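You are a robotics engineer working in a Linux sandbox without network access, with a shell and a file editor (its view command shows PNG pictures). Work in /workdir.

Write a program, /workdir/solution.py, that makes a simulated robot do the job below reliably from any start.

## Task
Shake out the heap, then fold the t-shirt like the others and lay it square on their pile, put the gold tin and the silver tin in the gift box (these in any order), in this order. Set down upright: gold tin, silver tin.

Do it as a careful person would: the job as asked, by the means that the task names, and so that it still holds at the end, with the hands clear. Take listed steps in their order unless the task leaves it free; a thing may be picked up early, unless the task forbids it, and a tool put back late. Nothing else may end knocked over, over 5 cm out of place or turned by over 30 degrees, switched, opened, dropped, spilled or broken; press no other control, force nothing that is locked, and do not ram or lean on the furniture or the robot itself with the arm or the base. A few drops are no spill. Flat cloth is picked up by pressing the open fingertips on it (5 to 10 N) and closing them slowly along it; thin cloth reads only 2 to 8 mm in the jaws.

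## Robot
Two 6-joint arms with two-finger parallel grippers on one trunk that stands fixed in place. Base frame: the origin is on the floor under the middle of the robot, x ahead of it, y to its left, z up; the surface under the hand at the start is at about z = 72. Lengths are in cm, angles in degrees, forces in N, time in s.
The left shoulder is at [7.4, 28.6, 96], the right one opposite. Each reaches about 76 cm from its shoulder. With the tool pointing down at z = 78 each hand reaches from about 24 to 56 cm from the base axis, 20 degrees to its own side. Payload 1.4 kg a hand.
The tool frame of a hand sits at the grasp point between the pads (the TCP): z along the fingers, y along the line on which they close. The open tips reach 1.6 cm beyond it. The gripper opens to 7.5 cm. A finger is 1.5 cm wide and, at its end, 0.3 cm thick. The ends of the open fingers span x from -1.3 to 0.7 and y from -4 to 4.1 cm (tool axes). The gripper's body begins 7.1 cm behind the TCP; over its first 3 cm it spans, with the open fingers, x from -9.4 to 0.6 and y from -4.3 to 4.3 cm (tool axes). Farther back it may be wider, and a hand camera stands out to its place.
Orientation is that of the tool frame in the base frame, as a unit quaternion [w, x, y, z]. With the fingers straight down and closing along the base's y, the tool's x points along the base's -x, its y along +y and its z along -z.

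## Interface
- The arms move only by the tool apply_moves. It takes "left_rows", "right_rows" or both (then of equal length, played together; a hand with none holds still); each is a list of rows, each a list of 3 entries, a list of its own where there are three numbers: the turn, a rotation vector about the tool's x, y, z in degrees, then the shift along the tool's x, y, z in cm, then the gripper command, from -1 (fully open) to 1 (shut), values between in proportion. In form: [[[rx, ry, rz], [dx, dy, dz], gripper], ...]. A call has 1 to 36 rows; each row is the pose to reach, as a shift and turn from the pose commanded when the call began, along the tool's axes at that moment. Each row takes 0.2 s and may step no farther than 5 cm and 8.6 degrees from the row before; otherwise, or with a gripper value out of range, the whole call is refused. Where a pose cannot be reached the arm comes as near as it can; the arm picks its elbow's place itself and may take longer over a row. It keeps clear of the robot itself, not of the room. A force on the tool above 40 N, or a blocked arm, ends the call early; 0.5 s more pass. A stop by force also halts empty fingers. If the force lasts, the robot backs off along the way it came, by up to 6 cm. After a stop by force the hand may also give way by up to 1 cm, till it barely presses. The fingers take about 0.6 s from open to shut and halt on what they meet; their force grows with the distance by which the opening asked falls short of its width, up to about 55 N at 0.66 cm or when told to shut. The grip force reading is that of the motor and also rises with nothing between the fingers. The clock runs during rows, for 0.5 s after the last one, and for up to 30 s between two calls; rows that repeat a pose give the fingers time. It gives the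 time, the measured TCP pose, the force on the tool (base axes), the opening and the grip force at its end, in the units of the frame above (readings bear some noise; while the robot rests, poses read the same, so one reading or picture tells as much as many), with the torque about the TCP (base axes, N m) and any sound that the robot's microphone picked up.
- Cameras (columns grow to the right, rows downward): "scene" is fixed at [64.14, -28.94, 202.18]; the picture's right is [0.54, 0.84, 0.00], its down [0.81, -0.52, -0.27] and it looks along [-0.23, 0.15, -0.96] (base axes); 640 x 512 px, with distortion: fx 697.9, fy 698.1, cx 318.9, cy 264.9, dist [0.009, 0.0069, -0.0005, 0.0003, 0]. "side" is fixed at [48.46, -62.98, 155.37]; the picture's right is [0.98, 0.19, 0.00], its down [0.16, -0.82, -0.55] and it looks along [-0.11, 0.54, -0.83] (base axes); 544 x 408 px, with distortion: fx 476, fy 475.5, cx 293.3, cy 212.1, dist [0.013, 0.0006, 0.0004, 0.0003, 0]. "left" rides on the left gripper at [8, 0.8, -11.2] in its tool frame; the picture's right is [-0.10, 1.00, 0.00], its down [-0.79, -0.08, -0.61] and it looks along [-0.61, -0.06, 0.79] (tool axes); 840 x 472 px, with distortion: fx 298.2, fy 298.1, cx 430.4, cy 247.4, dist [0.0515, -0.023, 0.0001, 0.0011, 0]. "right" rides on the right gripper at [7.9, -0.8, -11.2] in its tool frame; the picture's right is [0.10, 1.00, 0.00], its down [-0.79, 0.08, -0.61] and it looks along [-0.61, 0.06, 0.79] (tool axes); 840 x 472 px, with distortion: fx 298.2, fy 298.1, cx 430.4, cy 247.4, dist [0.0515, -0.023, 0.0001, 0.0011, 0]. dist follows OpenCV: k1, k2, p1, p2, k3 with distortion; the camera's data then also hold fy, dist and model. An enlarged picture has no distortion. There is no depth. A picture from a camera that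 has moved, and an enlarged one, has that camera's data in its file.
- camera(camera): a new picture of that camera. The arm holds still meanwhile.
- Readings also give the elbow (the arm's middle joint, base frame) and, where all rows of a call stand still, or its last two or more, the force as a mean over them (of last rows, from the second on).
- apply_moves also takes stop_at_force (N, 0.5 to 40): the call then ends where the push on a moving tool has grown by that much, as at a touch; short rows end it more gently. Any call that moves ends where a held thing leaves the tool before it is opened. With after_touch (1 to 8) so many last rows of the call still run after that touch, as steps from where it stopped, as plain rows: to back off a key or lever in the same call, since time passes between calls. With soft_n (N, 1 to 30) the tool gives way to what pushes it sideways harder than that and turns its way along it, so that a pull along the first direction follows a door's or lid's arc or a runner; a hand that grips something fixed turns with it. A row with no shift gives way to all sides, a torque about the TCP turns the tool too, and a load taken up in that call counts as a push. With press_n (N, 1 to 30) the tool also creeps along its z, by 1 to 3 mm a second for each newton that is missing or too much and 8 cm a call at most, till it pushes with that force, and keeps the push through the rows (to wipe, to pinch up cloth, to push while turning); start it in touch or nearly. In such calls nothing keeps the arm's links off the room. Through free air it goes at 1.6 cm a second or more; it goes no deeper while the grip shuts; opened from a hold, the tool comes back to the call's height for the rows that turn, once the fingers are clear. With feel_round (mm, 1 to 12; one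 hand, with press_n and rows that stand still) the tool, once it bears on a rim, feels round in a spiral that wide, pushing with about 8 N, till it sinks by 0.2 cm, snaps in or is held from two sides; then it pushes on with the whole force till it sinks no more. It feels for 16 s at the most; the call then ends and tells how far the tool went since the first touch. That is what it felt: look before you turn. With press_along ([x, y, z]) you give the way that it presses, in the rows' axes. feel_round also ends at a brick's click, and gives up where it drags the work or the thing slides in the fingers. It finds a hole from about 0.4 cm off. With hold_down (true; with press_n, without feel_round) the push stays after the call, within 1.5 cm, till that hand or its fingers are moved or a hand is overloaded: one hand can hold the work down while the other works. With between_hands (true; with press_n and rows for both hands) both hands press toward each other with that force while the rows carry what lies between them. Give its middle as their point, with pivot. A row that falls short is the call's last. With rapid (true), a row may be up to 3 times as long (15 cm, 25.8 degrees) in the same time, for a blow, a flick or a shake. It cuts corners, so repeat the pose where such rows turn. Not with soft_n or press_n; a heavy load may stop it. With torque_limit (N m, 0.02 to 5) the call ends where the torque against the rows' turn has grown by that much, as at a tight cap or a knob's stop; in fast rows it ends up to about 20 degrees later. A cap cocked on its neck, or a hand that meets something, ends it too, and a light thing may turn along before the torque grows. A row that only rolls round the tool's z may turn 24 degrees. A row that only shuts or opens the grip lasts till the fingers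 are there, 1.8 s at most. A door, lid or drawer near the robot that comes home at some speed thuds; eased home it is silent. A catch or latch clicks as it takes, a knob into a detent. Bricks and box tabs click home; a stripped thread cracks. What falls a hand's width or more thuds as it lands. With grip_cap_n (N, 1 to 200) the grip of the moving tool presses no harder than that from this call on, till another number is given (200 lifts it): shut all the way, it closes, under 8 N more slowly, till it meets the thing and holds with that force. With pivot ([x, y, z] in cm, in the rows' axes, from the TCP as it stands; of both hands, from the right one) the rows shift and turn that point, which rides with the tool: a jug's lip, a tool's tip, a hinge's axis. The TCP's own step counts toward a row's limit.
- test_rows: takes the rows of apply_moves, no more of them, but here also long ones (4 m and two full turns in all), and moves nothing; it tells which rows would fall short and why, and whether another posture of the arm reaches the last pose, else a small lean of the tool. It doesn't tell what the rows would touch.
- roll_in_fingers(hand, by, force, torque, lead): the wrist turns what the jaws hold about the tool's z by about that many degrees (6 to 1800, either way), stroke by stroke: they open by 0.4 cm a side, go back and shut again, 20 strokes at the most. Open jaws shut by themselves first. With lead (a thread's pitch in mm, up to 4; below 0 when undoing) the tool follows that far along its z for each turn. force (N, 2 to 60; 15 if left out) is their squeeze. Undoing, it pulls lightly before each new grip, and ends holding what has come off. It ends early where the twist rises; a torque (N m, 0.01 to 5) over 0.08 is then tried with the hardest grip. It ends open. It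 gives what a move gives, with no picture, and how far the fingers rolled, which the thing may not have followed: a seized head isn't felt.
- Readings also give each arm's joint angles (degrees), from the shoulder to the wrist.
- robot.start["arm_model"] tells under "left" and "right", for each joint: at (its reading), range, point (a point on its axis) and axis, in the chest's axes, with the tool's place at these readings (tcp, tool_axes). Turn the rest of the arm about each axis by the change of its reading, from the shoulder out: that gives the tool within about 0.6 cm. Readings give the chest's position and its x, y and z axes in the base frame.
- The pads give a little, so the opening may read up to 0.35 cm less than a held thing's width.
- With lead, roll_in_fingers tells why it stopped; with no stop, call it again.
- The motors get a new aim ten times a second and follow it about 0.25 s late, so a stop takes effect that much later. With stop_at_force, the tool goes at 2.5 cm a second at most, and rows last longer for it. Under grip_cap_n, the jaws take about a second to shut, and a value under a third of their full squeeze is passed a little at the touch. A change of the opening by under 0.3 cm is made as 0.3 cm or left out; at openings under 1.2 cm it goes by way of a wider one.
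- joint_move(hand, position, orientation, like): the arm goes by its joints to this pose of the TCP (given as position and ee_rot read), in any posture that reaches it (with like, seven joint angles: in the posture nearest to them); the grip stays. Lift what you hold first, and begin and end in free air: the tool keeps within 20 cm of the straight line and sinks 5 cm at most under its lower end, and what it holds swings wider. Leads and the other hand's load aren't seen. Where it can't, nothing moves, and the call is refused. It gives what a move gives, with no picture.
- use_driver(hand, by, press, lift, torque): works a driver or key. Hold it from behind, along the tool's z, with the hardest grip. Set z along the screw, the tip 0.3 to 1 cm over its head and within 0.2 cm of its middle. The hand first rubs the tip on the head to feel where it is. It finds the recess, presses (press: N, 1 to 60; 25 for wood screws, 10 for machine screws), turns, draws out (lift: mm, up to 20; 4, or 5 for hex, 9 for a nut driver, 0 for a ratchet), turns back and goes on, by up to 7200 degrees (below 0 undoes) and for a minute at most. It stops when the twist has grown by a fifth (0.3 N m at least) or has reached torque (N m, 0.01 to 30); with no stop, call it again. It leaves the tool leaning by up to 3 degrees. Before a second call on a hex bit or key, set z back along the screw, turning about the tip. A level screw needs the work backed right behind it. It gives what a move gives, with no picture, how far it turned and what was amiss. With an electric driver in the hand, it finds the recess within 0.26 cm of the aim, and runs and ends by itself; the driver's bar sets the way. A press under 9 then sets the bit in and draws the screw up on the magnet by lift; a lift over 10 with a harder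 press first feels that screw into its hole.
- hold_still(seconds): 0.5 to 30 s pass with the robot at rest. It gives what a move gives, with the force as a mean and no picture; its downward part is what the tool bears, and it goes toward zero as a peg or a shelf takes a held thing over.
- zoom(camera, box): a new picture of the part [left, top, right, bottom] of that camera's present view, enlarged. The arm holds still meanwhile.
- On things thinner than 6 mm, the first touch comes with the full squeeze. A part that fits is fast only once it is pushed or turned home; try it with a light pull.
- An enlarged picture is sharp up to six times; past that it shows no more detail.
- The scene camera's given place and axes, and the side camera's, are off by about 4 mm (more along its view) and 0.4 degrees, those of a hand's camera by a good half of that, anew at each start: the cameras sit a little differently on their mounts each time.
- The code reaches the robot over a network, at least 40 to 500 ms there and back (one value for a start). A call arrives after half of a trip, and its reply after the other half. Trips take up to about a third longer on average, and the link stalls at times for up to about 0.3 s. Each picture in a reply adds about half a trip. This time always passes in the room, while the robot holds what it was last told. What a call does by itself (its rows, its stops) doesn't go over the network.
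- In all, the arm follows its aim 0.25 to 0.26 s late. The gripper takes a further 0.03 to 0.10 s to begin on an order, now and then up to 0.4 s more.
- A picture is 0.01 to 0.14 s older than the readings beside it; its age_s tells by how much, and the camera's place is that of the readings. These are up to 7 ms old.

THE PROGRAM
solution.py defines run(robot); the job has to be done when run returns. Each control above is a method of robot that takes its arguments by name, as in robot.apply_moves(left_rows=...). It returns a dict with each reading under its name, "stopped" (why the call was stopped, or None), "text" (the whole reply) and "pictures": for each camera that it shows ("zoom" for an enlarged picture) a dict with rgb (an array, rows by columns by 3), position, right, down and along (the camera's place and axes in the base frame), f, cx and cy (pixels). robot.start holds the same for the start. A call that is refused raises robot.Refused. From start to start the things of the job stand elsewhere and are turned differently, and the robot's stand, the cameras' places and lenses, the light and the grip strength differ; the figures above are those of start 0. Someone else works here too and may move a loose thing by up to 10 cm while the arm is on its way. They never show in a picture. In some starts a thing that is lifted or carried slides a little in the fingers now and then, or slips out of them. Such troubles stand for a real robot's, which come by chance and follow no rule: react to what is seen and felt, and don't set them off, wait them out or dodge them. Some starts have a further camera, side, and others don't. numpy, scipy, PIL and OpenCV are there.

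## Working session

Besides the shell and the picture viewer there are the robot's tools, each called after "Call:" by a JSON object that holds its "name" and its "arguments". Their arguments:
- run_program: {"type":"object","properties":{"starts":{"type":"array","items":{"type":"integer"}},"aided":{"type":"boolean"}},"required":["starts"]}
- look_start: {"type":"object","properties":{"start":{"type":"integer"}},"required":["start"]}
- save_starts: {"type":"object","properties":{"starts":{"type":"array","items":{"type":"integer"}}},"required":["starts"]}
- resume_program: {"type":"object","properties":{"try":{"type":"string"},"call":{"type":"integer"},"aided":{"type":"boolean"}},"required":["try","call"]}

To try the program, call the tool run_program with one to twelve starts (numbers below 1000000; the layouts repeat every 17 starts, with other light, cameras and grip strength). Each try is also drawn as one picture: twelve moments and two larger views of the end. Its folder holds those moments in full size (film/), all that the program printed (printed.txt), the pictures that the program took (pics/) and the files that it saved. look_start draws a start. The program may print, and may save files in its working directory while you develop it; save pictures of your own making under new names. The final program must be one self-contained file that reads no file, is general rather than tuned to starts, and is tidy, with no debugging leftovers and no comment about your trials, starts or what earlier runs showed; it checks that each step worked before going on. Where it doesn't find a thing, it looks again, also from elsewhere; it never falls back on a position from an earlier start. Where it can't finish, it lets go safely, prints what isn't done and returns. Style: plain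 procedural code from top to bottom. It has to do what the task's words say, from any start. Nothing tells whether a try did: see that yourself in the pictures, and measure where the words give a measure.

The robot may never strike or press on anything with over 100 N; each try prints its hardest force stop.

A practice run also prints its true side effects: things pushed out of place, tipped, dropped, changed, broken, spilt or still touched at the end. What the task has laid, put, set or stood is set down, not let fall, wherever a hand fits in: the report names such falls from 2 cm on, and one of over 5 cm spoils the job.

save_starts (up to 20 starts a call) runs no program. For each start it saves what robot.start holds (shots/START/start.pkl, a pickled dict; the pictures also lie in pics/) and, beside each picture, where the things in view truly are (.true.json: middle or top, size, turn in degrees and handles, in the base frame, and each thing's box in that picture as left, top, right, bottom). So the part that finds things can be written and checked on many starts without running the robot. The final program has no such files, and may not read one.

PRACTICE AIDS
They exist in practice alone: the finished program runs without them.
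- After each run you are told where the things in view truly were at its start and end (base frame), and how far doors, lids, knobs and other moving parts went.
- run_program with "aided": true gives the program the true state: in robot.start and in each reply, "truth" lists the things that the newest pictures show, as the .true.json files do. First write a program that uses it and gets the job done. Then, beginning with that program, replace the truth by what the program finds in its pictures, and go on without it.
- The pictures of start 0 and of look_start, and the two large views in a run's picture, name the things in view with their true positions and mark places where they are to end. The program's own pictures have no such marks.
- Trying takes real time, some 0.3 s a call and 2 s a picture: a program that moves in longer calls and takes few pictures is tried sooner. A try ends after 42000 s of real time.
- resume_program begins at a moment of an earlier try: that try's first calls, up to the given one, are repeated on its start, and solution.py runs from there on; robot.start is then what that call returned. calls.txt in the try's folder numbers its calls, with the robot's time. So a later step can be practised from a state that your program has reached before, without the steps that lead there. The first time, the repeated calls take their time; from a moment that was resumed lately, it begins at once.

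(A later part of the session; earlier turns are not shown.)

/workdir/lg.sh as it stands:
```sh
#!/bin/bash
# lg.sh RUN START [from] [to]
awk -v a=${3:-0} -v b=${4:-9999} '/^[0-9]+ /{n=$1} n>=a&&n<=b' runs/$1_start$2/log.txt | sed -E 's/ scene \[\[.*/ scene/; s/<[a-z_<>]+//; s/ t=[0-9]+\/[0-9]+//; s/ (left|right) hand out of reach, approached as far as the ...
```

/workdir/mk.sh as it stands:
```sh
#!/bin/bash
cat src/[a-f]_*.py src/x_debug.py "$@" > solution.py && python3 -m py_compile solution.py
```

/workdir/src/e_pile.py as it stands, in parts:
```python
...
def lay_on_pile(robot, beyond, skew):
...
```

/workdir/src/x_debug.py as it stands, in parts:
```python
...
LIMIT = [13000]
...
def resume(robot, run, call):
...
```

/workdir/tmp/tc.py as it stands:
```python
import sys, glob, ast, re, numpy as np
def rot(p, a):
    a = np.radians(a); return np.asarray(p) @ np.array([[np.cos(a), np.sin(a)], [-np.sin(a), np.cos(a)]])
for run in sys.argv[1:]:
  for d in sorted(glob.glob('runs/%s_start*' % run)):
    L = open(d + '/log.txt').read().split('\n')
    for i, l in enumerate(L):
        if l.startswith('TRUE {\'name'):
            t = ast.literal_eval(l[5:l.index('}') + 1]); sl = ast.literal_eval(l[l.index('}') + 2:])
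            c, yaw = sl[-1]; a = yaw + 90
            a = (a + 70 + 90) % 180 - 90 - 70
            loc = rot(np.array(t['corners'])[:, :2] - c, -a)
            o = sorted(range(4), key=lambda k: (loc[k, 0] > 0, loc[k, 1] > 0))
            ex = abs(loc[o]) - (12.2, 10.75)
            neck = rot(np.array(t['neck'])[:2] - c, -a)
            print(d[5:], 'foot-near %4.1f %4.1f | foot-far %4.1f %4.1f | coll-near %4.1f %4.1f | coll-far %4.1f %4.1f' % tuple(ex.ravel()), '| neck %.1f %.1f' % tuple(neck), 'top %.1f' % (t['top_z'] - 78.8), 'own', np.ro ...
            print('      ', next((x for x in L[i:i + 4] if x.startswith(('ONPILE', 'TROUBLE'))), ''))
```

```bash
cd /workdir && cat src/d_cloth.py
```

```text
# ----------------------------------------------------------- seeing the shirt

CLOTH = TABLE + 0.5
SHIRT_WIDTH = 34.6
WORD = 13.7  # the length of the word that is printed on the chest


def displacement(view, close, spot, span):
    """How far from its place on the map a hand's close view shows the cloth within about this span of the spot."""
    near, reach = np.round(spot * PIXELS) / PIXELS, 3.5 + span / 3.5
    seen, mapped = sample(close, near + grid(3 * span)), sample(view, near + grid(3 * span + reach))
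    weight = np.exp(-distance(grid(3 * span), (0, 0)) / span) * known(seen)
    cost = sum(cv2.matchTemplate(np.float32(known(mapped) & (teal(mapped) == cloth)),
                                 np.float32(weight * (teal(seen) != cloth)), cv2.TM_CCORR) for cloth in (True, False))
    return -grid(reach).reshape(-1, 2)[np.argmin(cost + 0.5 * distance(grid(reach), (0, 0)) ** 2)]


def see_shirt(robot, level=CLOTH):
    """A map of the table and the shirt's patch on it; free hands look at what the fixed cameras don't show."""
    pile, direction = place['pile'][:2]
    zone = (MAP_X > place['edge'] - 1) & (MAP_Y > pile[1]) & (depth_in(MAP, pile, direction, BOARD_SIZE) < -1)
    view = overview(robot, level, (abs(MAP_X - 52) < 14) & (abs(MAP_Y - place['middle']) < 22))
    for hand in ('right', 'left', None):
        found = patches(morph(cloth_colour(view) | badge(view), cv2.MORPH_CLOSE, 0.5) & zone, 60)
        unseen = MAP[morph(found[0], cv2.MORPH_DILATE, 0.25) & ~known(view)] if found else None
        if not hand or found and (len(unseen) < 13 * PIXELS or any(map(holds, HANDS))):
            break
        if not holds(hand):
            spot = unseen.mean(0) if found else (48, 25 * SIDE[hand] - 15)
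            more = top_view(look_at(robot, hand, spot, 34), level)
            if found:
                more = sample(more, MAP + displacement(view, more, spot, 10.5))
            view = np.where(np.isnan(view), more, view)
            park(robot, hand)
    if not found or found[0].sum() < 150 * PIXELS ** 2:
        raise Failed('the shirt was not found')
    dump('shirt', view, found[:1])
    return view, found[0]


def tip_of(shirt, direction, hand=None):
    """The outermost point of the cloth in this direction, of those that the hand reaches."""
    points = MAP[shirt & place['free']]
    if not len(points):
        raise Failed('no part of the shirt lies free')
    beyond = np.maximum(distance(points, (6, 30 * SIDE[hand])) - 64, 0) if hand else 0
    return points[np.argmax(points @ unit(direction) - 3 * beyond)]


def hem_corners(view, shirt):
    """The corners of a straight, square-ended far edge as long as the hem, or None."""
    bare = known(view) & ~shirt
    for turn in (0, 20, -20):
        corners = {hand: tip_of(shirt, turn + 35 * SIDE[hand]) for hand in HANDS}
        left, right = corners.values()
        angle = heading(left - right) - 90
        line = np.linspace(left, right, 30)[3:-3]
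        straight = not (sample(bare, line - 2.5 * unit(angle)) | sample(shirt, line + 3.5 * unit(angle))).any()
        square = all(not sample(shirt, tip + turned((-8, 4 * SIDE[hand]), angle))
                     and not sample(bare, tip + turned((-9, -4 * SIDE[hand]), angle)) for hand, tip in corners.items())
        log('hem?', distance(left, right), straight, square)
        plain = not chest_is_up(view, shirt & (MAP_X > line[:, 0].mean() - 16))
        if 27 < distance(left, right) < 39 and abs(angle) < 30 and line[:, 0].mean() > 46 and straight and square and plain:
            return corners
    return None


def collar_of_open_shirt(view, shirt):
    """Where the collar is if the shirt lies open, stretched away from the hands, and the area that is amiss."""
    def flaws(collar):
        down, across = collar[0] - MAP_X, abs(MAP_Y - collar[1])
        body = (across < SHIRT_WIDTH / 2 - 2.5) & (down > np.maximum(2.5, across - 5)) & (down < 26)
        around = ((across > 29) | (down < 0.45 * across - 5)) & (down < 19)
        return ((body & pale(view, 0.55) & ~shirt).sum() + (around & shirt).sum()) / PIXELS ** 2

    top = tip_of(shirt, 0)[0]
    collar = min((np.array([top, place['middle'] + aside]) for aside in (0, 1.5, -1.5, 3, -3)), key=flaws)
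    log('collar', collar, flaws(collar))
    return collar, flaws(collar) if max(54, place['edge'] + 23) < top < 67 else math.inf


def collar_near(view, guess, downward):
    """The middle of the collar, from the dark seam that runs round its front."""
    shade = np.where(teal(view), np.log(view[..., 1] + 0.05), np.nan).astype(np.float32)
    spots = guess + grid(5)

    def seam(angle):
        inner, middle, outer = (sample(shade, spots + turned(unit(angle) * (radius - 0.7, radius), downward))
                                for radius in (4.6, 5.2, 5.8))
        return cv2.dilate(np.clip(np.nan_to_num(np.minimum(inner, outer) - middle), 0, 0.1), np.ones((3, 3)))

    score = np.mean([seam(angle) for angle in range(-80, 81, 8)], 0) * np.exp(-distance(spots, guess) ** 2 / 150)
    return spots[score == score.max()][0]


def lettering(view, shirt, rough):
    """The middle of what shows of the word on the chest, the direction toward the collar and the word's length."""
    inside = morph(shirt, cv2.MORPH_ERODE, 0.75) & known(view) & ~morph(badge(view), cv2.MORPH_DILATE, 1)
    plain = view[inside & teal(view), 0]
    found = plain.size and patches(morph(inside & (view[..., 0] > np.median(plain) + 0.2), cv2.MORPH_CLOSE, 1), 8)
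    if not found:
        return np.zeros(2), rough, 0
    points = MAP[found[0]]
    upward = rough + wrap(heading(np.linalg.svd(points - points.mean(0), full_matrices=False)[2][1]) - rough, 180)
    local = turned(points, -upward)
    log('word', np.ptp(local, axis=0), upward, rough)
    return turned((np.median(local[:, 0]), (local[:, 1].min() + local[:, 1].max()) / 2), upward), upward, np.ptp(local[:, 1])


def chest_of(view, shirt, rough):
    chest, upward, length = lettering(view, shirt, rough)
    if abs(length - WORD) > 2.5 or abs(upward - rough) > 25:
        raise Failed('the chest does not lie flat')
    return chest, upward


def chest_is_up(view, shirt):
    warm = (view[..., 0] > 1.15 * view[..., 2]) & (view[..., 0] > 0.35)
    return (warm & morph(shirt, cv2.MORPH_ERODE, 1)).sum() > PIXELS ** 2


def creases(view, chest, upward):
    """The area of the dark creases round the word on the chest."""
    light = view[teal(view) & (depth_in(MAP, chest, upward, (13, 13)) > 0), 1]
    return (light < 0.78 * np.median(np.append(light, 1))).sum() / PIXELS ** 2


def straight_edge(shirt, rough):
    """The middle, outward direction and length of the straight edge that faces about this way."""
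    border = MAP[shirt & ~morph(shirt, cv2.MORPH_ERODE, 0.25)]
    border = border[sample(shirt, border - 2 * unit(rough)) & ~sample(shirt, border + 1.5 * unit(rough))]
    heights = [border @ unit(angle) for angle in rough + np.arange(-24, 25, 2)]
    points = border[max((abs(h - level) < 0.8 for h in heights for level in h[::4]), key=np.sum)]
    along = np.linalg.svd(points - points.mean(0), full_matrices=False)[2][0]
    low, high = np.percentile((points - points.mean(0)) @ along, (1, 99))
    return points.mean(0) + along * (low + high) / 2, rough + wrap(heading(along) + 90 - rough, 180), high - low


def end_of(shirt, start, direction):
    """Where the cloth ends on the way from a point on it."""
    line = start + np.arange(0, 45, 0.125)[:, None] * unit(direction)
    return line[np.argmin(sample(shirt, line))]


# ---------------------------------------------------------- handling the shirt

sighted = {}  # each hand's last close view and the place in it that the hand was aimed at
misfit = {}  # from the map to each hand's own readings, as last measured


def holds(hand):
    return aimed[hand][OPENING] == 0 and gap(hand) > 0.045


def fingertips(pose):
    return pose[:2] + 1.6 * rotation(pose)[:2, 2]


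def carry(robot, *legs, **options):
    go(robot, *legs, **options)
    if not all(holds(hand) for hand in HANDS if hand in legs[-1]):
        raise Failed('the shirt slipped out')


def on_table(hand, spot, yaw=None, tilt=0):
    """The pose with both fingertips on the table round the spot."""
    bearing = outward(hand, spot) if yaw is None else yaw
    return tips_on(at(hand, (*spot, TABLE + 2), bearing, tilt), TABLE)


def sight(robot, view, poses, level=CLOTH):
    """Looks from close above the poses; gives them with the errors of the hands' readings taken out.

    Those errors are mostly turns of the wrist, which move the fingertips less than the camera's view.
    """
    go(robot, *({hand: shifted(pose, (0, 0, up), 7.5) for hand, pose in poses.items()} for up in (10, 5)))
    for hand, pose in poses.items():
        close = top_view(snap(robot, hand), level)
        if not teal(close).any():
            raise Failed('the shirt is not where it was seen')
        off = displacement(view, close, fingertips(pose), 3.5)
        sighted[hand] = close, fingertips(pose) + off
        misfit[hand] = turned(turned(off, -pose[BEARING]) * (0.75 - 0.007 * pose[TILT], 0.75), pose[BEARING])
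        log('misfit', hand, fingertips(pose), off, misfit[hand])
    return {hand: shifted(pose, (*misfit[hand], 0)) for hand, pose in poses.items()}


def pinch(robot, poses, width, force=6, pinned=(0, 0), least=0.1):
    """Presses the open fingertips on the cloth and closes them along it; False if they catch too little or too much.

    The finger that lies in the pinned direction stays where it is while the other one closes.
    """
    def jaws(opening, press, up=0):
        by = (*np.multiply(pinned, (width - opening) / 2), up)
        return {hand: pressing(hand, shifted(pose, by, opening), press) for hand, pose in poses.items()}

    move(robot, {**jaws(width, 0, 3.2), 'rows': 2})
    move(robot, jaws(width, 0), jaws(width, force - 1), {**jaws(width, force - 0.5), 'rows': 2},
         {**jaws(0, force + 1), 'rows': round(3 + width)}, {**jaws(0, force - 1), 'rows': 3}, jaws(0, 0, 2.5), step=1.3)
    missed = [hand for hand in poses if not (holds(hand) and least < gap(hand) < 1.3 + width / 4)]
    if missed:
        let_go(robot, *missed)
    return not missed


def take_tip(robot, view, shirt, hand, tip, width=3.0, yaw=None):
    """Pinches the cloth just inside the tip, and farther in after a miss."""
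    for reach in (4, 9, 14):
        spot = MAP[shirt & (distance(MAP, tip) < reach)].mean(0)
        if pinch(robot, sight(robot, view, {hand: on_table(hand, spot, yaw)}), width):
            return
    raise Failed('the fingers did not catch the cloth')


def abreast(centre, z, width, angle=0, jaws=12):
    """The hands side by side across the angle, turned toward each other by jaws."""
    return {hand: facing(hand, (*(centre + SIDE[hand] * width / 2 * unit(angle + 90)), z), angle - SIDE[hand] * jaws)
            for hand in HANDS}


def apart():
    return float(np.linalg.norm(position('left') - position('right')))


def set_down(robot):
    """Lays what the hands hold of the shirt on the free part of the table, and parks them."""
    if all(map(holds, HANDS)):
        move(robot, {'left': here('left', opening=4), 'rows': 2}, {'left': here('left', (0, 6, 6), 4)})
    park(robot, *(hand for hand in HANDS if not holds(hand)))
    for hand in filter(holds, HANDS):
        spot = (47, place.get('middle', -30) + 10)
        for _ in range(3):
            if move(robot, lifted(8, hand), {hand: at(hand, (spot[0], position(hand)[1], 132))},
                    {hand: at(hand, (*spot, 125))}, {hand: at(hand, (*spot, TABLE + 7))}):
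                break
        let_go(robot, hand)
        park(robot, hand)
        place['on the pile'] = False


def shake(robot, *hands):
    play(robot, {hand: [shifted(aimed[hand], (0, 0, -10)), aimed[hand]] * 2 for hand in hands}, rapid=True)


# ------------------------------------------------------------- shaking it out

def take_heap(robot):
    _, heap = see_shirt(robot)
    depth = cv2.distanceTransform(np.uint8(heap), cv2.DIST_L2, 3)
    top = at('right', (*MAP[depth == depth.max()][0], TABLE + 5.5), opening=4)
    move(robot, {'right': shifted(top, (0, 0, 12))}, {'right': top, 'rows': 4}, {'right': shifted(top, opening=0)})


def draw_out(robot):
    """The right hand shakes the shirt and trails it over the table, which leaves a corner at the far end."""
    x, start = max(42, place['edge'] + 13), min(place['middle'] + 20, 10)
    carry(robot, lifted(12, 'right'), {'right': at('right', (x, (start + position('right')[1]) / 2, 131))})
    shake(robot, 'right')
    carry(robot, {'right': at('right', (x, start, 126))}, {'right': at('right', (x, start - 51, TABLE + 5))})
    return see_shirt(robot)


def lower(robot, width):
    """Brings the hands down on the table, with the cloth between them slack."""
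    near = max(place['edge'] + 7, 31)
    go(robot, abreast((near - 1, place['middle']), 80, width - 3), abreast((near, place['middle']), 76, width - 4))


def take_far_corners(robot):
    """Ends with two corners that lie far apart in the hands."""
    if all(map(holds, HANDS)):
        lower(robot, max(apart(), 32))
    elif holds('left'):
        x = max(42, place['edge'] + 13)
        go(robot, lifted(8, 'left'), {'left': at('left', (x, place['middle'], 125))},
           {'left': at('left', (x, place['middle'] + 18, TABLE + 4))})
    if holds('left'):
        let_go(robot, 'left')
    park(robot, *(hand for hand in HANDS if not holds(hand)))
    if not holds('right'):
        view, shirt = see_shirt(robot)
        take_tip(robot, view, shirt, 'right', tip_of(shirt, -70, 'right'), 4)
    for wanted in (52, 42, 0):
        view, shirt = draw_out(robot)
        tip = tip_of(shirt, 90)
        hand = 'left' if distance(tip, position('right')) > wanted + 2 else 'right'
        log('strip', distance(tip, position('right')), 'held', which(position('right')), 'tip', which(tip))
        if hand == 'right':
            let_go(robot, 'right')
        take_tip(robot, view, shirt, hand, tip, 4)
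        if hand == 'left':
            return


def held_high(width):
    return abreast((46.5, place['middle']), 123, width)


def pull_taut(robot):
    carry(robot, lifted(8, *HANDS), held_high(max(apart() - 2, 32)))
    while reading['right_ft_force'][1] - reading['left_ft_force'][1] < 7 and apart() < 53:
        carry(robot, held_high(apart() + 4.5))
    log('spread', apart(), reading['right_ft_force'][1] - reading['left_ft_force'][1])
    return apart() - 1


def spread(robot, width, far, drop):
    """Both hands shake the hanging shirt and lay it on the table from far away toward the robot."""
    shake(robot, *HANDS)
    carry(robot, abreast((far, place['middle']), TABLE + drop, width), {'rows': 2},
          abreast((far - 33, place['middle']), TABLE + drop - 31, width), step=4)
    view = see_shirt(robot)
    log('LAID', width, [which(position(hand)) for hand in HANDS])
    return view


def swap_hands(robot):
    """Turns the shirt round: both sleeves are laid to the left and each is taken by the other hand."""
    near = np.array([max(place['edge'] + 5, 32), min(place['middle'] + 22, 10)])
    far = np.array([56, near[1] - 9])
    carry(robot, lifted(8, *HANDS), abreast((46, place['middle']), 121, 28),
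          *({'left': at('left', (near[0], y, z), tilt=32), 'right': at('right', (far[0], y - 9, z))}
            for y, z in ((-18, 116), (near[1] - 19, 93), (near[1], 76))))
    let_go(robot, *HANDS)
    park(robot, *HANDS)
    for hand, spot, way, yaw in (('right', near, 113, 0), ('left', far, 45, None)):
        view, shirt = see_shirt(robot)
        tip = tip_of(shirt & (distance(MAP, spot) < distance(MAP[shirt], spot).min() + 8), way)
        log('swap', which(tip))
        take_tip(robot, view, shirt, hand, tip, yaw=yaw)
        if hand == 'right':
            carry(robot, lifted(6, 'right'), {'right': facing('right', (near[0] + 1, far[1] - 21, 82), 0)})


def take_instead(robot, view, shirt, tips):
    for hand, tip in tips.items():
        log('take', hand, which(tip))
        let_go(robot, hand)
        take_tip(robot, view, shirt, hand, tip)


def hand_for_tip(robot, shirt, width, last):
    """The hand that takes the farthest tip: the nearer one, or in turns; of cloth that lies square, the one across."""
    tip = tip_of(shirt, 0)
    nearer = min(HANDS, key=lambda hand: distance(tip, position(hand)))
    breadth = (shirt & (MAP_X == tip[0] - 12)).sum() / PIXELS
    square = breadth > width * (0.62 + 0.018 * abs(tip[1] - place['middle']))
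    hand = OTHER[nearer] if square else OTHER[last] if last else nearer
    return hand if reaches(robot, hand, on_table(hand, tip - (4, SIDE[hand]))) else OTHER[hand]


def take_hem(robot):
    """The hands take the farthest tip till they hold the sleeves, which lays the hem out straight."""
    hand = None
    for _ in range(6):
        width = pull_taut(robot)
        if width < SHIRT_WIDTH + (2.5 if hand else 0):
            return
        view, shirt = spread(robot, width, np.clip(place['edge'] + 35, 61, 67), 41)
        corners = hem_corners(view, shirt)
        lower(robot, width)
        if corners:
            take_instead(robot, view, shirt, corners)
            return
        hand = hand_for_tip(robot, shirt, width, hand)
        take_instead(robot, view, shirt, {hand: tip_of(shirt, 0, hand)})
    raise Failed('the hem was not found')


def open_out(robot):
    """Ends with the shirt on its chest and the hem's corners in the hands; gives the collar's place."""
    take_far_corners(robot)
    take_hem(robot)
    again = False
    for _ in range(6):
        carry(robot, lifted(8, *HANDS), held_high(SHIRT_WIDTH - 2))
        view, shirt = spread(robot, SHIRT_WIDTH - 2, np.clip(place['edge'] + 28, 58, 61), 49)
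        collar, flaws = collar_of_open_shirt(view, shirt)
        face_up = chest_is_up(view, shirt)
        if flaws < 12 and not face_up:
            return collar
        again = flaws < 30 and not face_up and not again
        if again:
            continue
        corners = flaws > 30 and hem_corners(view, shirt)
        sleeves = shirt & (MAP_X > tip_of(shirt, 0)[0] - 15)
        lower(robot, SHIRT_WIDTH)
        take_instead(robot, view, shirt, corners or {hand: tip_of(sleeves, 65 * SIDE[hand], hand) for hand in HANDS})
        if not corners:
            if face_up and flaws < 60:
                swap_hands(robot)
            take_hem(robot)
    raise Failed('the shirt did not open out')


# -------------------------------------------------------------------- folding

def fold_in_half(robot, collar):
    """Lays the hem short of the collar, then as much farther as it takes to make the shirt as long as the others."""
    def hem(short, z, slack):
        return abreast(collar - (short, 0), z, SHIRT_WIDTH - slack, jaws=0)

    carry(robot, hem(22, 93, 0.6), step=3)
    carry(robot, hem(7, 83, 0.6), hem(4, 77, 1.5), step=3)
    _, shirt = see_shirt(robot)
    length = MAP_X[shirt & (abs(MAP_Y - collar[1]) < 6)].max(initial=0) - straight_edge(shirt, 180)[0][0]
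    farther = np.clip(2 * (length - PILE_SIZE[0] + 3.1), 0, 7.5)
    log('hem', length, farther)
    carry(robot, hem(4 - farther, 76.5, 2), step=2)
    carry(robot, hem(4 - farther, 75, 2.6))
    let_go(robot, *HANDS)
    park(robot, *HANDS)


def see_half_fold(robot, rough):
    view, shirt = see_shirt(robot)
    middle, angle, length = straight_edge(shirt, rough)
    depths = [distance(end_of(shirt, start, angle + 180), start) + 2
              for start in middle + turned([(-2, -10), (-2, 0), (-2, 10)], angle)]
    log('HALF', middle, angle, length, depths)
    if length < 27 or min(depths) < 19 or max(depths) > 27.5:
        raise Failed('the fold across the shirt is crooked')
    return view, shirt, middle, angle


def turn_over(robot):
    """Lifts the halved shirt by its fold and draws it over the table's edge, which lays it smooth with the chest up."""
    view, shirt, middle, angle = see_half_fold(robot, 180)
    ends = {hand: end_of(shirt, middle + turned((-3, -15.3 * SIDE[hand]), angle), angle) for hand in HANDS}
    for deeper in (0, 2):
        poses = {hand: on_table(hand, ends[hand] + (deeper, 0), -90 * SIDE[hand]) for hand in HANDS if not holds(hand)}
        if pinch(robot, sight(robot, view, poses), 4):
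            break
    else:
        raise Failed('the fingers did not catch the fold')
    width = np.clip(apart() + 3.7, 31.5, 34.5)
    edge, y = place['edge'], place['middle'] + 2
    brink, fold = max(edge - 8, 16), np.array([max(56.5, edge + 24.5), y + 2.5])
    low = np.interp(edge - brink, (3, 7), (93.5, 90))

    def hands(centre, z, angle=0, slack=0):
        return abreast(centre, z, width - slack, angle, 90)

    carry(robot, hands((42, y - 2), 90, slack=2), hands((38, y), 101), step=3.5)
    move(robot, hands((brink, y), 101), hands((brink, y), low), step=3.5)
    carry(robot, hands((edge + 5, y), low - 2), hands((edge / 2 + 27, y), low - 7, 4), hands((49, y + 0.5), 78.5, 12),
          hands(fold - 2 * unit(20), 74.5, 20, 1), hands(fold, 74.2, 20, 2), hands(fold - 1.5 * unit(20), 74.2, 20, 3),
          step=2.5)
    let_go(robot, *HANDS)
    park(robot, *HANDS)


# Where the hands hold the shirt's side, from the fold across it; cloth beyond the left hand would hang in a pleat.
GRIP = {'left': 1.6, 'right': 18.0}
ASLANT = -105  # the collar's direction while the folded shirt waits on the table
held_at = {}  # each hand's place along and across the side that they hold, from its middle


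def take_side_line(robot):
    """Takes both ends of the line along which the shirt's left side is to be folded under."""
    view, shirt, _, angle = see_half_fold(robot, 20)
    chest, _ = chest_of(view, shirt, angle + 180)
    foot = end_of(shirt, chest + (PILE_SIZE[1] / 2 + 0.1) * unit(angle + 90), angle)
    spots = {hand: foot - (GRIP[hand] + 0.7) * unit(angle) for hand in HANDS}
    log('side line', foot, chest)
    pose = min((on_table('left', spots['left'], angle - turn) for turn in (0, 8, 16)), key=lambda pose: max(pose[TILT], 30))
    pose = sight(robot, view, {'left': pose})['left']
    if any(pinch(robot, {'left': shifted(pose, (*-deeper * unit(angle), 0))}, 7, 8, least=least)
           for deeper, least in ((0, 0.45), (1.2, 0.15))):
        carry(robot, {'left': tips_on(at('left', (*fingertips(here('left')), TABLE + 4), -65, 32, 55), TABLE + 1.5)})
        pose = sight(robot, view, {'right': on_table('right', spots['right'], angle, 25)})['right']
        close, spot = sighted['right']
        to_collar = collar_near(close, spot + turned((-3, -11.5), angle), angle) - spot
        log('to collar', turned(to_collar, -angle))
        pose[:2] += np.clip(math.hypot(*to_collar) - 11, -1, 3.5) * unit(heading(to_collar))
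        pinch(robot, {'right': pose}, 7, 8, least=0.15)
    if not all(map(holds, HANDS)):
        raise Failed('the fingers did not catch the side')
    for hand in HANDS:
        held_at[hand] = np.array([GRIP[hand] + 0.7 - PILE_SIZE[0] / 2 - 0.5 * SIDE[hand], 0])


def side_line(target, out, up, along=0, slant=0):
    """The hands on a line that runs with the target's length, so far out from its middle, above it and along it.

    The right hand is higher than the left by slant. They lean no more than they must, for that twists the cloth.
    """
    centre, direction, level = target
    alike = abs(yaw_of('left') - yaw_of('right')) < 90
    poses = {}
    for hand in HANDS:
        spot, z = centre + turned(held_at[hand] + (along, out), direction), level + up - SIDE[hand] * slant / 2
        ahead = outward(hand, spot)
        if hand == 'left':
            lean = np.interp(z, (TABLE + 4, PILE_TOP + 2), (19, 32 if alike else 38)), min(ahead, -35 if alike else -55)
        else:
            lean = 27 if alike else 20, ahead + np.interp(up, (12, 32), (50, 15))
        pose = facing(hand, (*spot, z + 1), yaw_of(hand) + wrap(direction - yaw_of(hand), 180), *lean)
        while pose[TILT] > lean[0] and joint_margin(hand, tips_on(pose, z)) > 11:
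            pose[TILT] -= 1
        poses[hand] = tips_on(pose, z)
    return poses


def fold_sides(robot, target, out, high, along=0, slant=0):
    """Lays the hanging shirt away from the robot and then back over itself, so that both sides end up under the chest.

    The hands turn round so far out and so high; the higher a hand, the wider the shirt stays at its end.
    """
    touch = out - 14.2 + 0.36 * high
    away = [(*where, along, slant) for where in ((touch, 24.5), (out - 0.5, high + 1), (out, high))]
    back = [(out + 7 - high / 2, 11.5, along), (3.5, 5.3, along / 2), (-5.4, 3.5)]
    carry(robot, side_line(target, touch - 11, 32, 0, slant), {'rows': 2}, step=4)
    for way in (away, back):
        carry(robot, *(side_line(target, *where) for where in way), step=2.5)


def leave_folded(robot, target):
    """The hands ease their pull, and the fingers open on their way out, which smooths the cloth that they held."""
    def moved(hand, along, out, up, opening=None):
        return here(hand, (*turned((SIDE[hand] * along, out), target[1]), up), opening)

    carry(robot, side_line(target, -5.4, 2.2))
    pull = np.subtract(reading['left_ft_force'], reading['right_ft_force'])[:2] @ unit(target[1]) / 2
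    move(robot, {hand: moved(hand, np.clip(0.5 * pull - 1, 0, 3), 0, 0) for hand in HANDS}, step=2)
    move(robot, {**{hand: moved(hand, 0, -5.2, 0.5, 5) for hand in HANDS}, 'rows': 4})
    move(robot, {hand: moved(hand, 0, 2, 6) for hand in HANDS}, step=2)
    park(robot, *HANDS)


def see_packet(robot):
    """The map, the folded shirt's patch on it, and the place and direction of the word on its chest."""
    view, shirt = see_shirt(robot, TABLE + 1.5)
    chest, upward, length = lettering(view, shirt, ASLANT)
    chest = chest + (WORD - length) / 2 * unit(upward + 90)
    if length < 9.5 or creases(view, chest, upward) > 7:
        raise Failed('the folded shirt is not smooth')
    return view, shirt, chest, upward


def measure_packet(robot):
    """The folded shirt's middle, how far that lies beyond the word, and how far the word is turned against its edges."""
    view, shirt, chest, upward = see_packet(robot)
    skew = sum(np.clip(upward + side - straight_edge(shirt, upward + side)[1], -8, 8) for side in (180, -90)) / 3
    local = turned(MAP[shirt] - chest, skew - upward)
    low, high = local.min(0), local.max(0)
    log('PACKET', chest, upward - skew, 'print', upward, 'along', low[0], high[0], 'near', low[1], 'far', high[1],
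        'fill', 100 * len(local) / PIXELS ** 2 / (high - low).prod(), 'crease', creases(view, chest, upward))
    if abs(high[0] - low[0] - PILE_SIZE[0]) > 2.6 or abs(low[1] + PILE_SIZE[1] / 2) > 2.2:
        raise Failed('the folded shirt is not square')
    return MAP[shirt].mean(0), (low[0] + high[0]) / 2, skew


def fold_on_table(robot):
    """Folds the shirt between the other things and the place to which the pile is brought."""
    fold_in_half(robot, open_out(robot))
    turn_over(robot)
    target = np.array([max(place['edge'] + 14, 44), np.clip(place['limit'] - 18.5, -5.5, 2)]), ASLANT, TABLE
    try:
        take_side_line(robot)
        carry(robot, lifted(8, *HANDS), side_line((target[0], ASLANT - 15, TABLE), 0, 27), step=3)
        fold_sides(robot, target, 17, 21)
    except Failed:
        set_down(robot)
        raise
    leave_folded(robot, target)
```

```bash
cd /workdir && cat src/t8.py; sed -n 205,220p runs/067_start147/calls.txt | cut -c1-160; grep -n -E 'MEAS|measure|packet' runs/067_start147/log.txt | cut -c1-200 | head
```

```text
def topple(robot, kind, rng):
    snap(robot, 'scene')
    t = TRUTH[kind + ' tin']; tin = np.array(t['centre'][:2]); b = TRUTH['gift box']; box = (np.array(b['centre'][:2]), b['yaw'] + 90)
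    other = np.array(TRUTH[('gold' if kind == 'silver' else 'silver') + ' tin']['centre'][:2])
    hand = 'right'
    if take_tin(robot, hand, kind, tin, box, other, at(hand, (*tin, 84))[TILT]):
        where = rng.integers(3) if kind == 'gold' else 1 + rng.integers(2)
        spot = [box[0] + rng.uniform(-1.5, 1.5, 2), tin + rng.uniform(-1, 1, 2), box[0] + (-6, -14)][where]
        p = aimed[hand].copy()
        move(robot, lifted(8, hand), {hand: np.array([*spot, 83, outward(hand, spot) + rng.uniform(-70, 70), p[TILT] + rng.choice([42, 42, -40]), 0, np.nan])})
    leave_tin(robot, hand)
def _run(robot):
    reading.update(robot.start)
    for hand in HANDS:
        take_measured_pose(hand)
    survey(robot)
    rng = np.random.default_rng(START)
    for kind in ('gold', 'silver'):
        topple(robot, kind, rng)
        snap(robot, 'scene'); log('TRUE', TRUTH[kind + ' tin'])
        attempt(robot, kind, put_tin_in_box, kind)
205 410.8 s apply_moves
206 411.0 s camera
207 412.7 s apply_moves
208 412.9 s camera
209 416.8 s apply_moves
210 418.7 s apply_moves
211 420.7 s apply_moves
212 420.9 s camera
213 423.9 s apply_moves
214 424.2 s camera
215 424.6 s camera
216 429.2 s apply_moves
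217 429.4 s camera
218 430.6 s apply_moves
219 436.1 s apply_moves
220 440.8 s apply_moves
205:162 see_shirt<see_packet scene [[45, -14, 72], [45, -12, 72], [48, -7, 74], [48, -7, 72]] neck [46.2, -16.6, 72.2] open 0.25
273:215 see_shirt<see_packet scene [[45, -14, 72], [45, -12, 72], [48, -7, 74], [48, -7, 72]] neck [46.4, -16.6, 72.2] open 0.25
275:take packet -10.88 {'left': -12.13, 'right': -11.13}
286:224 carry<lift_packet t=452/5776 l 51.2,4.8,112.2,-55,48,-51 e-0.5,0.2,-1.9 2° F-1,-0,-2 w0.62 | r 47.2,-12.0,112.4,39,38,35 e0.0,-0.0,-0.9 2° F-0,-0,-2 w0.68
295:231 carry<lift_packet t=465/6101 l 41.6,-26.9,111.3,-58,84,-8 e-0.1,-0.1,-2.4 2° F1,-3,0 w0.62 | r 48.2,-42.4,112.5,-1,30,93 e-0.1,0.2,-0.6 3° F-2,1,-2 w0.65
303:237 carry<lift_packet t=477/6392 l 41.3,-26.9,111.3,-58,84,-8 e-0.0,-0.0,-2.9 2° F1,-2,0 w0.62 | r 48.0,-42.5,112.5,-1,30,93 e0.1,0.0,-0.6 3° F1,1,-1 w0.65
```

```bash
cd /workdir && cat > src/t9.py <<'EOF'


def run(robot):
    robot = resume(robot, '067', 214); LIMIT[0] = 1500
    try: lay_on_pile(robot, 1.715, -1.25)
    except (Failed, TimeoutError) as e: print('FAILED', e)
EOF
./mk.sh src/t9.py && ls runs/067_start147/d_2* && W=220 ./lg.sh 067 147 160 250 | grep -E 'PACKET|HELD|ONPILE|pile|take packet'; timeout 280 python3 dry.py 2>&1 | grep -E 'CLEAR|REACH|Error' | head
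```

```text
runs/067_start147/d_214_laid.pkl
runs/067_start147/d_215_shirt.pkl
runs/067_start147/d_228_laid.pkl
runs/067_start147/d_235_laid.pkl
runs/067_start147/d_241_laid.pkl
runs/067_start147/d_248_laid.pkl
PACKET [51.2, -4.1] -105.84 print -107.09 along -10.83 14.26 near -12.1 far 7.18 fill 88.13 crease 0.0
214 see_pile scene
pile [49.5, -35.4] -66.31 [[48.8, -35.2], -62.14]
take packet -10.88 {'left': -12.13, 'right': -11.13}
228 see_pile scene
HELD [0.1, 0.5] 0.23 [1.5, 1.0] by [1.3, -2.6] 0 22.9 word 10.73
235 see_pile scene
HELD [-0.2, 0.1] 4.96 [1.8, 1.2] by [1.3, -2.9] -0.07 22.17 word 10.53
241 see_pile scene
HELD [0.3, -0.6] 4.83 [0.2, 0.2] by [1.4, -3.0] -1.56 20.78 word 10.05
248 see_pile scene
ONPILE [0.3, -0.6] 3.87 out 0.24 [0.2, 0.0, -1.0, 0.0] crease 0.0
fold_on_table:563 CLEAR 2.4 [ 52.   1.  93. -48.  32.  77.   0.] [ 41. -11.  93.  36.  26.   6.   0.]
```

Call:
{"name": "resume_program", "arguments": {"try": "067_start147", "call": 213, "aided": true}}

```text
start 147: the program ran to its end; ended at 486 s after 31 calls; force stops 0; side effects: promo board was pushed out of place; picture: runs/068_start147/film.png
truly, at the start (base frame, cm): teal promo t-shirt middle [56.3, -47.1, 75.6], its own corners (two of the hem, then the upper outer ends) [[55.9, -54.5, 72.3], [54.2, -45.9, 74.0], [66.4, -45.6, 72.1], [48.6, -52.5, 72.1]], the middle of its top edge [61.1, -37.8, 72.3], 17% lying open; gold tin middle [42.8, -5.8, 75.3], turned -90.0 degrees; gift box top [56.3, -9.4, 72.8], turned -90.0 degrees; silver tin middle [42.8, -13.2, 75.3], turned -90.0 degrees; barcode reader power key middle [43.0, 21.2, 76.3], slid to -0.0 (shut 0.0, open 0.2); barcode reader clear key middle [41.6, 18.8, 76.3], slid to -0.0 (shut 0.0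, open 0.2); barcode reader middle [44.0, 19.0, 74.2], turned -30.0 degrees; gift tray middle [50.3, -9.5, 72.5], turned -90.0 degrees; gift box middle [56.3, -9.4, 74.9], turned -90.0 degrees; strawberry wafer pack middle [62.0, 33.5, 73.1], turned -86.0 degrees
truly, at the end (base frame, cm): teal promo t-shirt middle [48.4, -35.5, 80.1], its own corners (two of the hem, then the upper outer ends) [[56.5, -43.6, 79.0], [48.8, -44.5, 79.0], [50.8, -35.2, 80.0], [48.6, -39.9, 78.9]], the middle of its top edge [53.6, -47.0, 78.8], 29% lying open; gold tin middle [62.6, 15.5, 75.3], turned -92.0 degrees; gift box top [75.9, 11.4, 72.8], turned -92.0 degrees; silver tin middle [62.3, 8.1, 75.3], turned -92.0 degrees; barcode reader power key middle [43.0, 21.2, 76.3], slid to -0.0 (shut 0.0, open 0.2); barcode reader clear key middle [41.6, 18.8, 76.3], slid to -0.0 (shut 0.0, open 0.2); barcode reader middle [44.0, 19.0, 74.2], turned -30.0 degrees; folded teal t-shirt middle [48.7, -35.8, 77.8], turned -156.0 degrees; folded teal t-shirt middle [49.4, -36.0, 75.7], turned -155.0 degrees; folded teal t-shirt middle [48.6, -35.8, 73.6], turned -158.0 degrees; t-shirt board middle [48.7, -35.8, 72.3], turned -156.0 degrees
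truly, parts that move: barcode reader power key slides from 0 (shut) to 2 (open) mm: -0 at the start, -0 to -0 on the way, -0 at the end; barcode reader clear key slides from 0 (shut) to 2 (open) mm: -0 at the start, -0 to -0 on the way, -0 at the end
```

```bash
cd /workdir; cut -c1-200 runs/068_start147/log.txt | grep -v -E '^(word|misfit)' ; python3 tmp/tc.py 068; cat tmp/zs.py; python3 tmp/zs.py 068 147
```

```text
1 resume hold_still
2 see_pile<lay_on_pile scene [[45, -14, 72], [45, -12, 72], [48, -7, 74], [48, -7, 72]] neck [46.4, -16.6, 72.2] open 0.25
pile [49.5, -35.4] -66.29 [[48.8, -35.2], -62.14]
3 see_shirt<see_packet scene [[45, -14, 72], [45, -12, 72], [48, -7, 74], [48, -7, 72]] neck [46.4, -16.6, 72.2] open 0.25
take packet -10.94 {'left': -12.13, 'right': -11.25}
4 sight<<genexpr> t=430/6 r 38.6,-8.6,78.8,62,19,0 e0.7,0.3,1.0 1° F0,0,1 w7.48
5 sight<<genexpr> right
6 pinch<<genexpr> t=432/8 r 38.2,-9.0,77.0,62,19,0 e-0.1,-0.0,-0.0 1° F0,0,0 w6.51
7 pinch<<genexpr> t=438/76 r 41.1,-10.5,76.3,62,19,0 e-0.4,-0.2,-1.1 0° F0,2,-1 w0.62
8 sight<<genexpr> t=442/157 l 43.4,8.5,78.8,-106,25,0 e0.2,-0.1,1.0 1° F-1,0,1 w7.48
9 sight<<genexpr> left
10 pinch<<genexpr> t=444/173 l 42.5,6.9,77.0,-106,25,0 e0.1,-0.0,0.1 1° F0,0,2 w6.48
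11 pinch<<genexpr> t=449/235 l 45.6,6.1,76.3,-106,25,0 e-0.4,-0.2,-0.3 1° F-1,1,0 w0.62
12 carry<lift_packet t=453/275 l 51.2,4.9,112.2,-55,45,-51 e-0.3,0.1,-1.5 1° F-2,1,-2 w0.62 | r 47.3,-11.9,112.4,39,35,36 e-0.1,-0.2,-0.9 1° F1,-0,-1 w0.62
13 carry<fold_sides t=456/310 l 37.8,-29.0,110.9,-62,76,-5 e0.2,0.5,1.0 1° F-2,3,-2 w0.51 | r 44.3,-44.7,113.1,-6,28,93 e-0.2,0.8,0.8 2° F-1,1,-2 w0.62
14 carry<fold_sides t=459/350 l 53.6,-23.1,101.7,-55,76,-12 e-0.8,-0.7,0.6 1° F-3,2,-0 w0.51 | r 60.2,-39.1,103.8,22,32,77 e-0.6,-0.4,0.5 2° F-1,2,-0 w0.62
15 carry<fold_sides t=462/409 l 38.0,-29.2,83.6,-62,52,-5 e1.1,0.2,-0.4 1° F0,3,-1 w0.51 | r 44.9,-44.8,84.2,29,10,58 e1.1,0.2,-0.6 1° F2,0,-1 w0.62
16 see_pile<fold_onto_pile scene [[55, -40, 80], [50, -45, 80], [53, -35, 80], [50, -42, 79]] neck [54.1, -46.6, 78.6] open 0.24
17 zoom<fold_onto_pile scene [[55, -40, 80], [50, -45, 80], [53, -35, 80], [50, -42, 79]] neck [54.1, -46.6, 78.6] open 0.25
18 zoom<fold_onto_pile scene [[55, -40, 80], [50, -45, 80], [53, -35, 80], [50, -42, 79]] neck [54.1, -46.6, 78.6] open 0.25
HELD [1.2, 1.6] -6.74 [1.0, 1.0] 0.13 by [1.3, -2.7] -0.5 22.8 0.8 1.1 word 11.36
19 carry<lift_packet t=467/480 l 41.8,-27.3,111.4,-58,78,-9 e-0.1,0.1,-1.6 2° F2,-5,2 w0.51 | r 48.4,-42.9,112.5,-2,28,93 e-0.4,0.1,-0.3 3° F2,0,2 w0.62
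20 carry<fold_sides t=468/504 l 36.9,-29.0,111.0,-62,75,-3 e-0.2,0.2,1.5 1° F1,-3,1 w0.51 | r 43.6,-44.5,113.1,-6,28,93 e-0.0,0.3,0.3 2° F1,1,0 w0.62
21 carry<fold_sides t=471/541 l 52.2,-22.5,102.3,-55,72,-11 e-0.8,-0.7,0.2 1° F-2,1,-1 w0.51 | r 59.1,-38.2,104.3,22,30,78 e-0.9,-0.6,0.4 2° F-2,1,-1 w0.62
22 carry<fold_sides t=475/598 l 37.0,-29.3,83.6,-62,50,-3 e1.1,0.2,1.1 2° F-1,1,-1 w0.51 | r 44.1,-44.8,84.2,29,10,58 e1.2,0.4,-0.5 1° F1,0,0 w0.62
23 see_pile<fold_onto_pile scene [[57, -44, 79], [50, -44, 80], [51, -35, 80], [49, -40, 79]] neck [53.7, -46.2, 79.0] open 0.25
24 zoom<fold_onto_pile scene [[57, -44, 79], [49, -44, 80], [51, -35, 80], [49, -40, 79]] neck [53.6, -46.2, 79.0] open 0.25
HELD [0.0, 0.7] -1.94 [0.4, 0.2] 0.02 by [0.8, -3.6] 0.51 23.3 0.26 1.1 word 11.56
25 carry<leave_folded t=476/623 l 37.0,-29.3,82.3,-62,50,-3 e0.3,-0.1,0.6 2° F-0,-1,0 w0.51 | r 44.1,-44.8,82.9,29,10,58 e0.1,-0.0,-0.1 1° F1,0,-0 w0.62
26 leave_folded<lay_on_pile t=477/638 l 37.3,-29.5,82.9,-62,52,-3 e0.1,-0.2,-0.0 3° F1,0,5 w0.51 | r 44.1,-44.8,82.8,29,10,58 e-0.0,-0.0,-0.0 1° F1,1,-0 w0.62
27 leave_folded<lay_on_pile t=479/660 l 32.6,-31.8,83.4,-62,52,-3 e0.8,0.5,-0.8 3° F2,0,0 w5.05 | r 39.4,-47.0,83.2,29,4,58 e0.0,-0.2,0.2 1° F-0,-0,-1 w5.00
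28 leave_folded<lay_on_pile t=480/678 l 35.3,-30.5,88.5,-62,54,-3 e-2.0,0.2,-1.6 0° F2,-3,0 w5.05 | r 41.2,-46.4,89.4,29,4,58 e-0.7,-0.1,-0.5 1° F-0,-1,-0 w5.00
29 park<leave_folded t=485/681 l 26.0,42.0,100.0,31,6,0 e0.1,0.1,0.1 0° F-1,-0,-0 w5.05 | r 22.0,-54.0,100.0,-56,8,0 e0.5,0.1,0.5 1° F0,2,-1 w5.00
30 see_pile<lay_on_pile scene [[56, -44, 79], [49, -44, 79], [51, -35, 80], [49, -40, 79]] neck [53.6, -47.0, 78.8] open 0.29
31 zoom<lay_on_pile scene [[56, -44, 79], [49, -44, 79], [51, -35, 80], [49, -40, 79]] neck [53.6, -47.0, 78.8] open 0.29
TRUE {'name': 'teal promo t-shirt', 'centre': [48.4, -35.5, 80.1], 'corners': [[63.5, -41.5, 79.7], [52.7, -21.6, 81.1], [35.4, -30.6, 80.1], [42.9, -49.6, 79.6]], 'top_z': 82.8, 'own_corners': [[56.5
ONPILE [0.3, -0.0] 0.51 out 0.58 [0.5, -0.2, -1.0, -0.5] crease 0.0 0.03
068_start147 foot-near -2.4 -0.5 | foot-far -0.6 -1.6 | coll-near -1.5 -0.3 | coll-far -1.3  0.9 | neck 12.3 0.4 top 4.0 own [[10, 4], [8, -3], [0, 2], [4, -2]]
       ONPILE [0.3, -0.0] 0.51 out 0.58 [0.5, -0.2, -1.0, -0.5] crease 0.0 0.03
import sys, glob, cv2, numpy as np
run = sys.argv[1]; rows = []; S = 330
for s in sys.argv[2:]:
    ims = []
    for f in sorted(glob.glob('runs/%s_start%s/z_*_scene.png' % (run, s)))[-5:]:
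        im = cv2.resize(cv2.imread(f), (S, S)); cv2.putText(im, s + ' ' + f.split('/')[-1][2:10], (5, 20), 0, 0.6, (0, 0, 255), 2); ims.append(im)
    rows += ims
while len(rows) % 5: rows.append(np.zeros_like(rows[0]))
cv2.imwrite('tmp/m.png', np.vstack([np.hstack(rows[i:i + 5]) for i in range(0, len(rows), 5)]))
```

View /workdir/tmp/m.png

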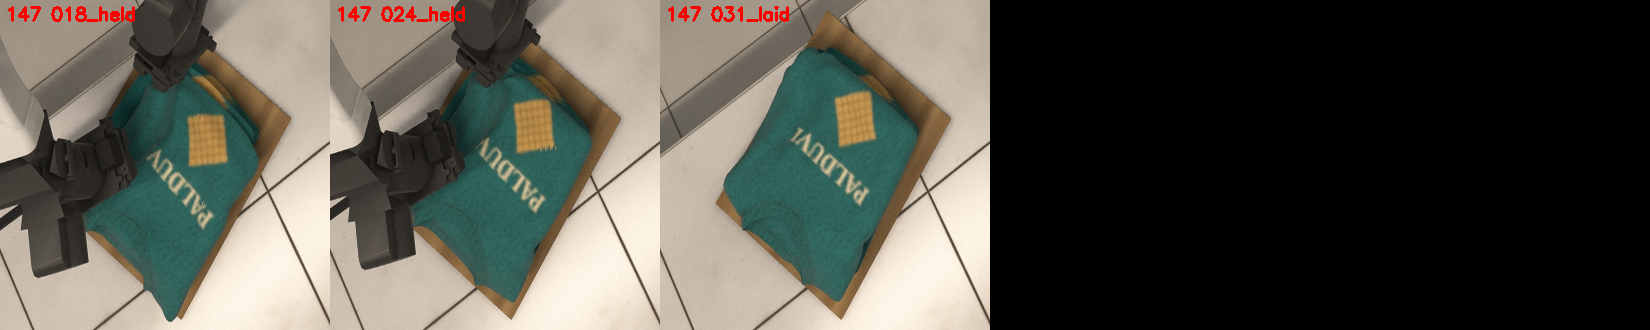

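```bash
cd /workdir && for d in runs/067_start*; do echo == $d; grep -E '^(collar|hem [0-9]|HALF|PACKET|TROUBLE)' $d/log.txt | awk '/^collar/{c=$0;next} /^hem/{print c} {print}' | cut -c1-150; done
```

```text
== runs/067_start136
collar [59.8, -17.0] 0.0
hem 23.74 4.87
HALF [40.1, -18.3] 177.62 35.55 [23.12, 23.5, 23.25]
HALF [57.2, -10.0] 17.72 34.67 [22.75, 23.12, 22.38]
PACKET [46.0, -5.1] -110.02 print -111.07 along -9.8 14.4 near -10.59 far 9.7 fill 92.87 crease 0.0
== runs/067_start138
collar [60.5, -10.0] 0.12
hem 24.23 5.85
HALF [42.1, -9.0] 176.47 33.4 [22.25, 23.37, 24.0]
HALF [57.3, -6.4] 15.32 34.6 [22.12, 23.5, 22.12]
PACKET [43.1, 1.4] -107.92 print -105.45 along -9.94 14.91 near -10.72 far 10.02 fill 88.46 crease 0.0
== runs/067_start140
collar [56.8, -17.0] 1.94
hem 22.96 3.33
HALF [36.7, -18.9] 173.56 26.69 [21.25, 23.37, 23.5]
TROUBLE the fold across the shirt is crooked
collar [59.0, -17.0] 0.0
hem 24.13 5.66
HALF [40.6, -17.5] 172.45 32.39 [21.38, 23.5, 23.88]
TROUBLE the fingers did not catch the fold
== runs/067_start141
TROUBLE the shirt slipped out
TROUBLE the shirt is not where it was seen
TROUBLE a move was cut short
TROUBLE the fingers did not catch the cloth
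TROUBLE the fingers did not catch the cloth
TROUBLE the fingers did not catch the cloth
TROUBLE the fingers did not catch the cloth
TROUBLE the fingers did not catch the cloth
TROUBLE folding the shirt onto the pile the fingers did not catch the cloth
== runs/067_start143
collar [58.2, -13.0] 0.0
hem 24.68 6.76
HALF [39.8, -11.3] 181.93 36.9 [26.75, 26.12, 24.87]
HALF [60.4, -10.9] 17.49 35.69 [23.88, 25.0, 25.87]
PACKET [46.5, -1.5] -120.03 print -118.96 along -7.88 19.37 near -11.68 far 8.57 fill 82.76 crease 0.0
TROUBLE the folded shirt is not square
TROUBLE the hem was not found
collar [58.8, -14.5] 0.88
hem 23.07 3.54
HALF [39.2, -12.4] 181.49 32.2 [24.25, 24.5, 23.0]
HALF [59.5, -10.3] 18.53 34.01 [22.25, 23.75, 24.88]
PACKET [51.0, 0.6] -107.17 print -109.99 along -7.52 19.01 near -14.9 far 6.52 fill 82.76 crease 1.0
TROUBLE the folded shirt is not square
== runs/067_start145
TROUBLE the hem was not found
collar [58.2, -10.2] 0.0
hem 23.56 4.52
HALF [37.9, -10.1] 176.32 32.69 [22.13, 23.5, 23.38]
HALF [57.6, -6.4] 16.5 35.11 [22.5, 24.5, 22.88]
PACKET [43.4, -0.4] -111.46 print -112.46 along -11.0 13.36 near -9.91 far 9.54 fill 86.17 crease 0.0
== runs/067_start147
collar [63.5, -18.5] 0.38
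hem 24.35 6.1
HALF [46.1, -19.3] 180.36 32.0 [22.38, 23.5, 22.5]
HALF [59.9, -11.3] 17.83 33.1 [22.5, 23.75, 22.62]
PACKET [51.2, -4.1] -105.84 print -107.09 along -10.83 14.26 near -12.1 far 7.18 fill 88.13 crease 0.0
== runs/067_start148
TROUBLE the hem was not found
TROUBLE the hem was not found
collar [58.0, -10.5] 0.0
hem 23.83 5.06
HALF [38.4, -7.8] 175.35 32.81 [22.0, 22.88, 23.25]
HALF [58.3, -6.4] 17.73 33.76 [22.25, 25.13, 23.5]
PACKET [44.5, 1.4] -106.96 print -104.49 along -10.62 15.01 near -11.55 far 9.8 fill 83.63 crease 1.44
== runs/067_start149
collar [59.0, -17.0] 0.0
hem 23.91 5.22
HALF [38.7, -17.9] 180.37 35.38 [24.5, 24.25, 23.87]
HALF [58.2, -13.0] 17.36 35.07 [23.38, 24.0, 24.25]
PACKET [47.2, -3.9] -105.92 print -106.89 along -8.58 16.38 near -11.98 far 8.35 fill 91.37 crease 0.12
== runs/067_start151
collar [60.8, -11.5] 0.0
hem 23.62 4.64
HALF [41.9, -11.9] 177.98 32.68 [22.5, 22.75, 23.12]
HALF [57.4, -5.1] 17.43 33.18 [22.12, 23.38, 22.37]
PACKET [46.6, -2.0] -111.8 print -113.56 along -10.58 13.46 near -11.42 far 8.12 fill 89.78 crease 0.0
```

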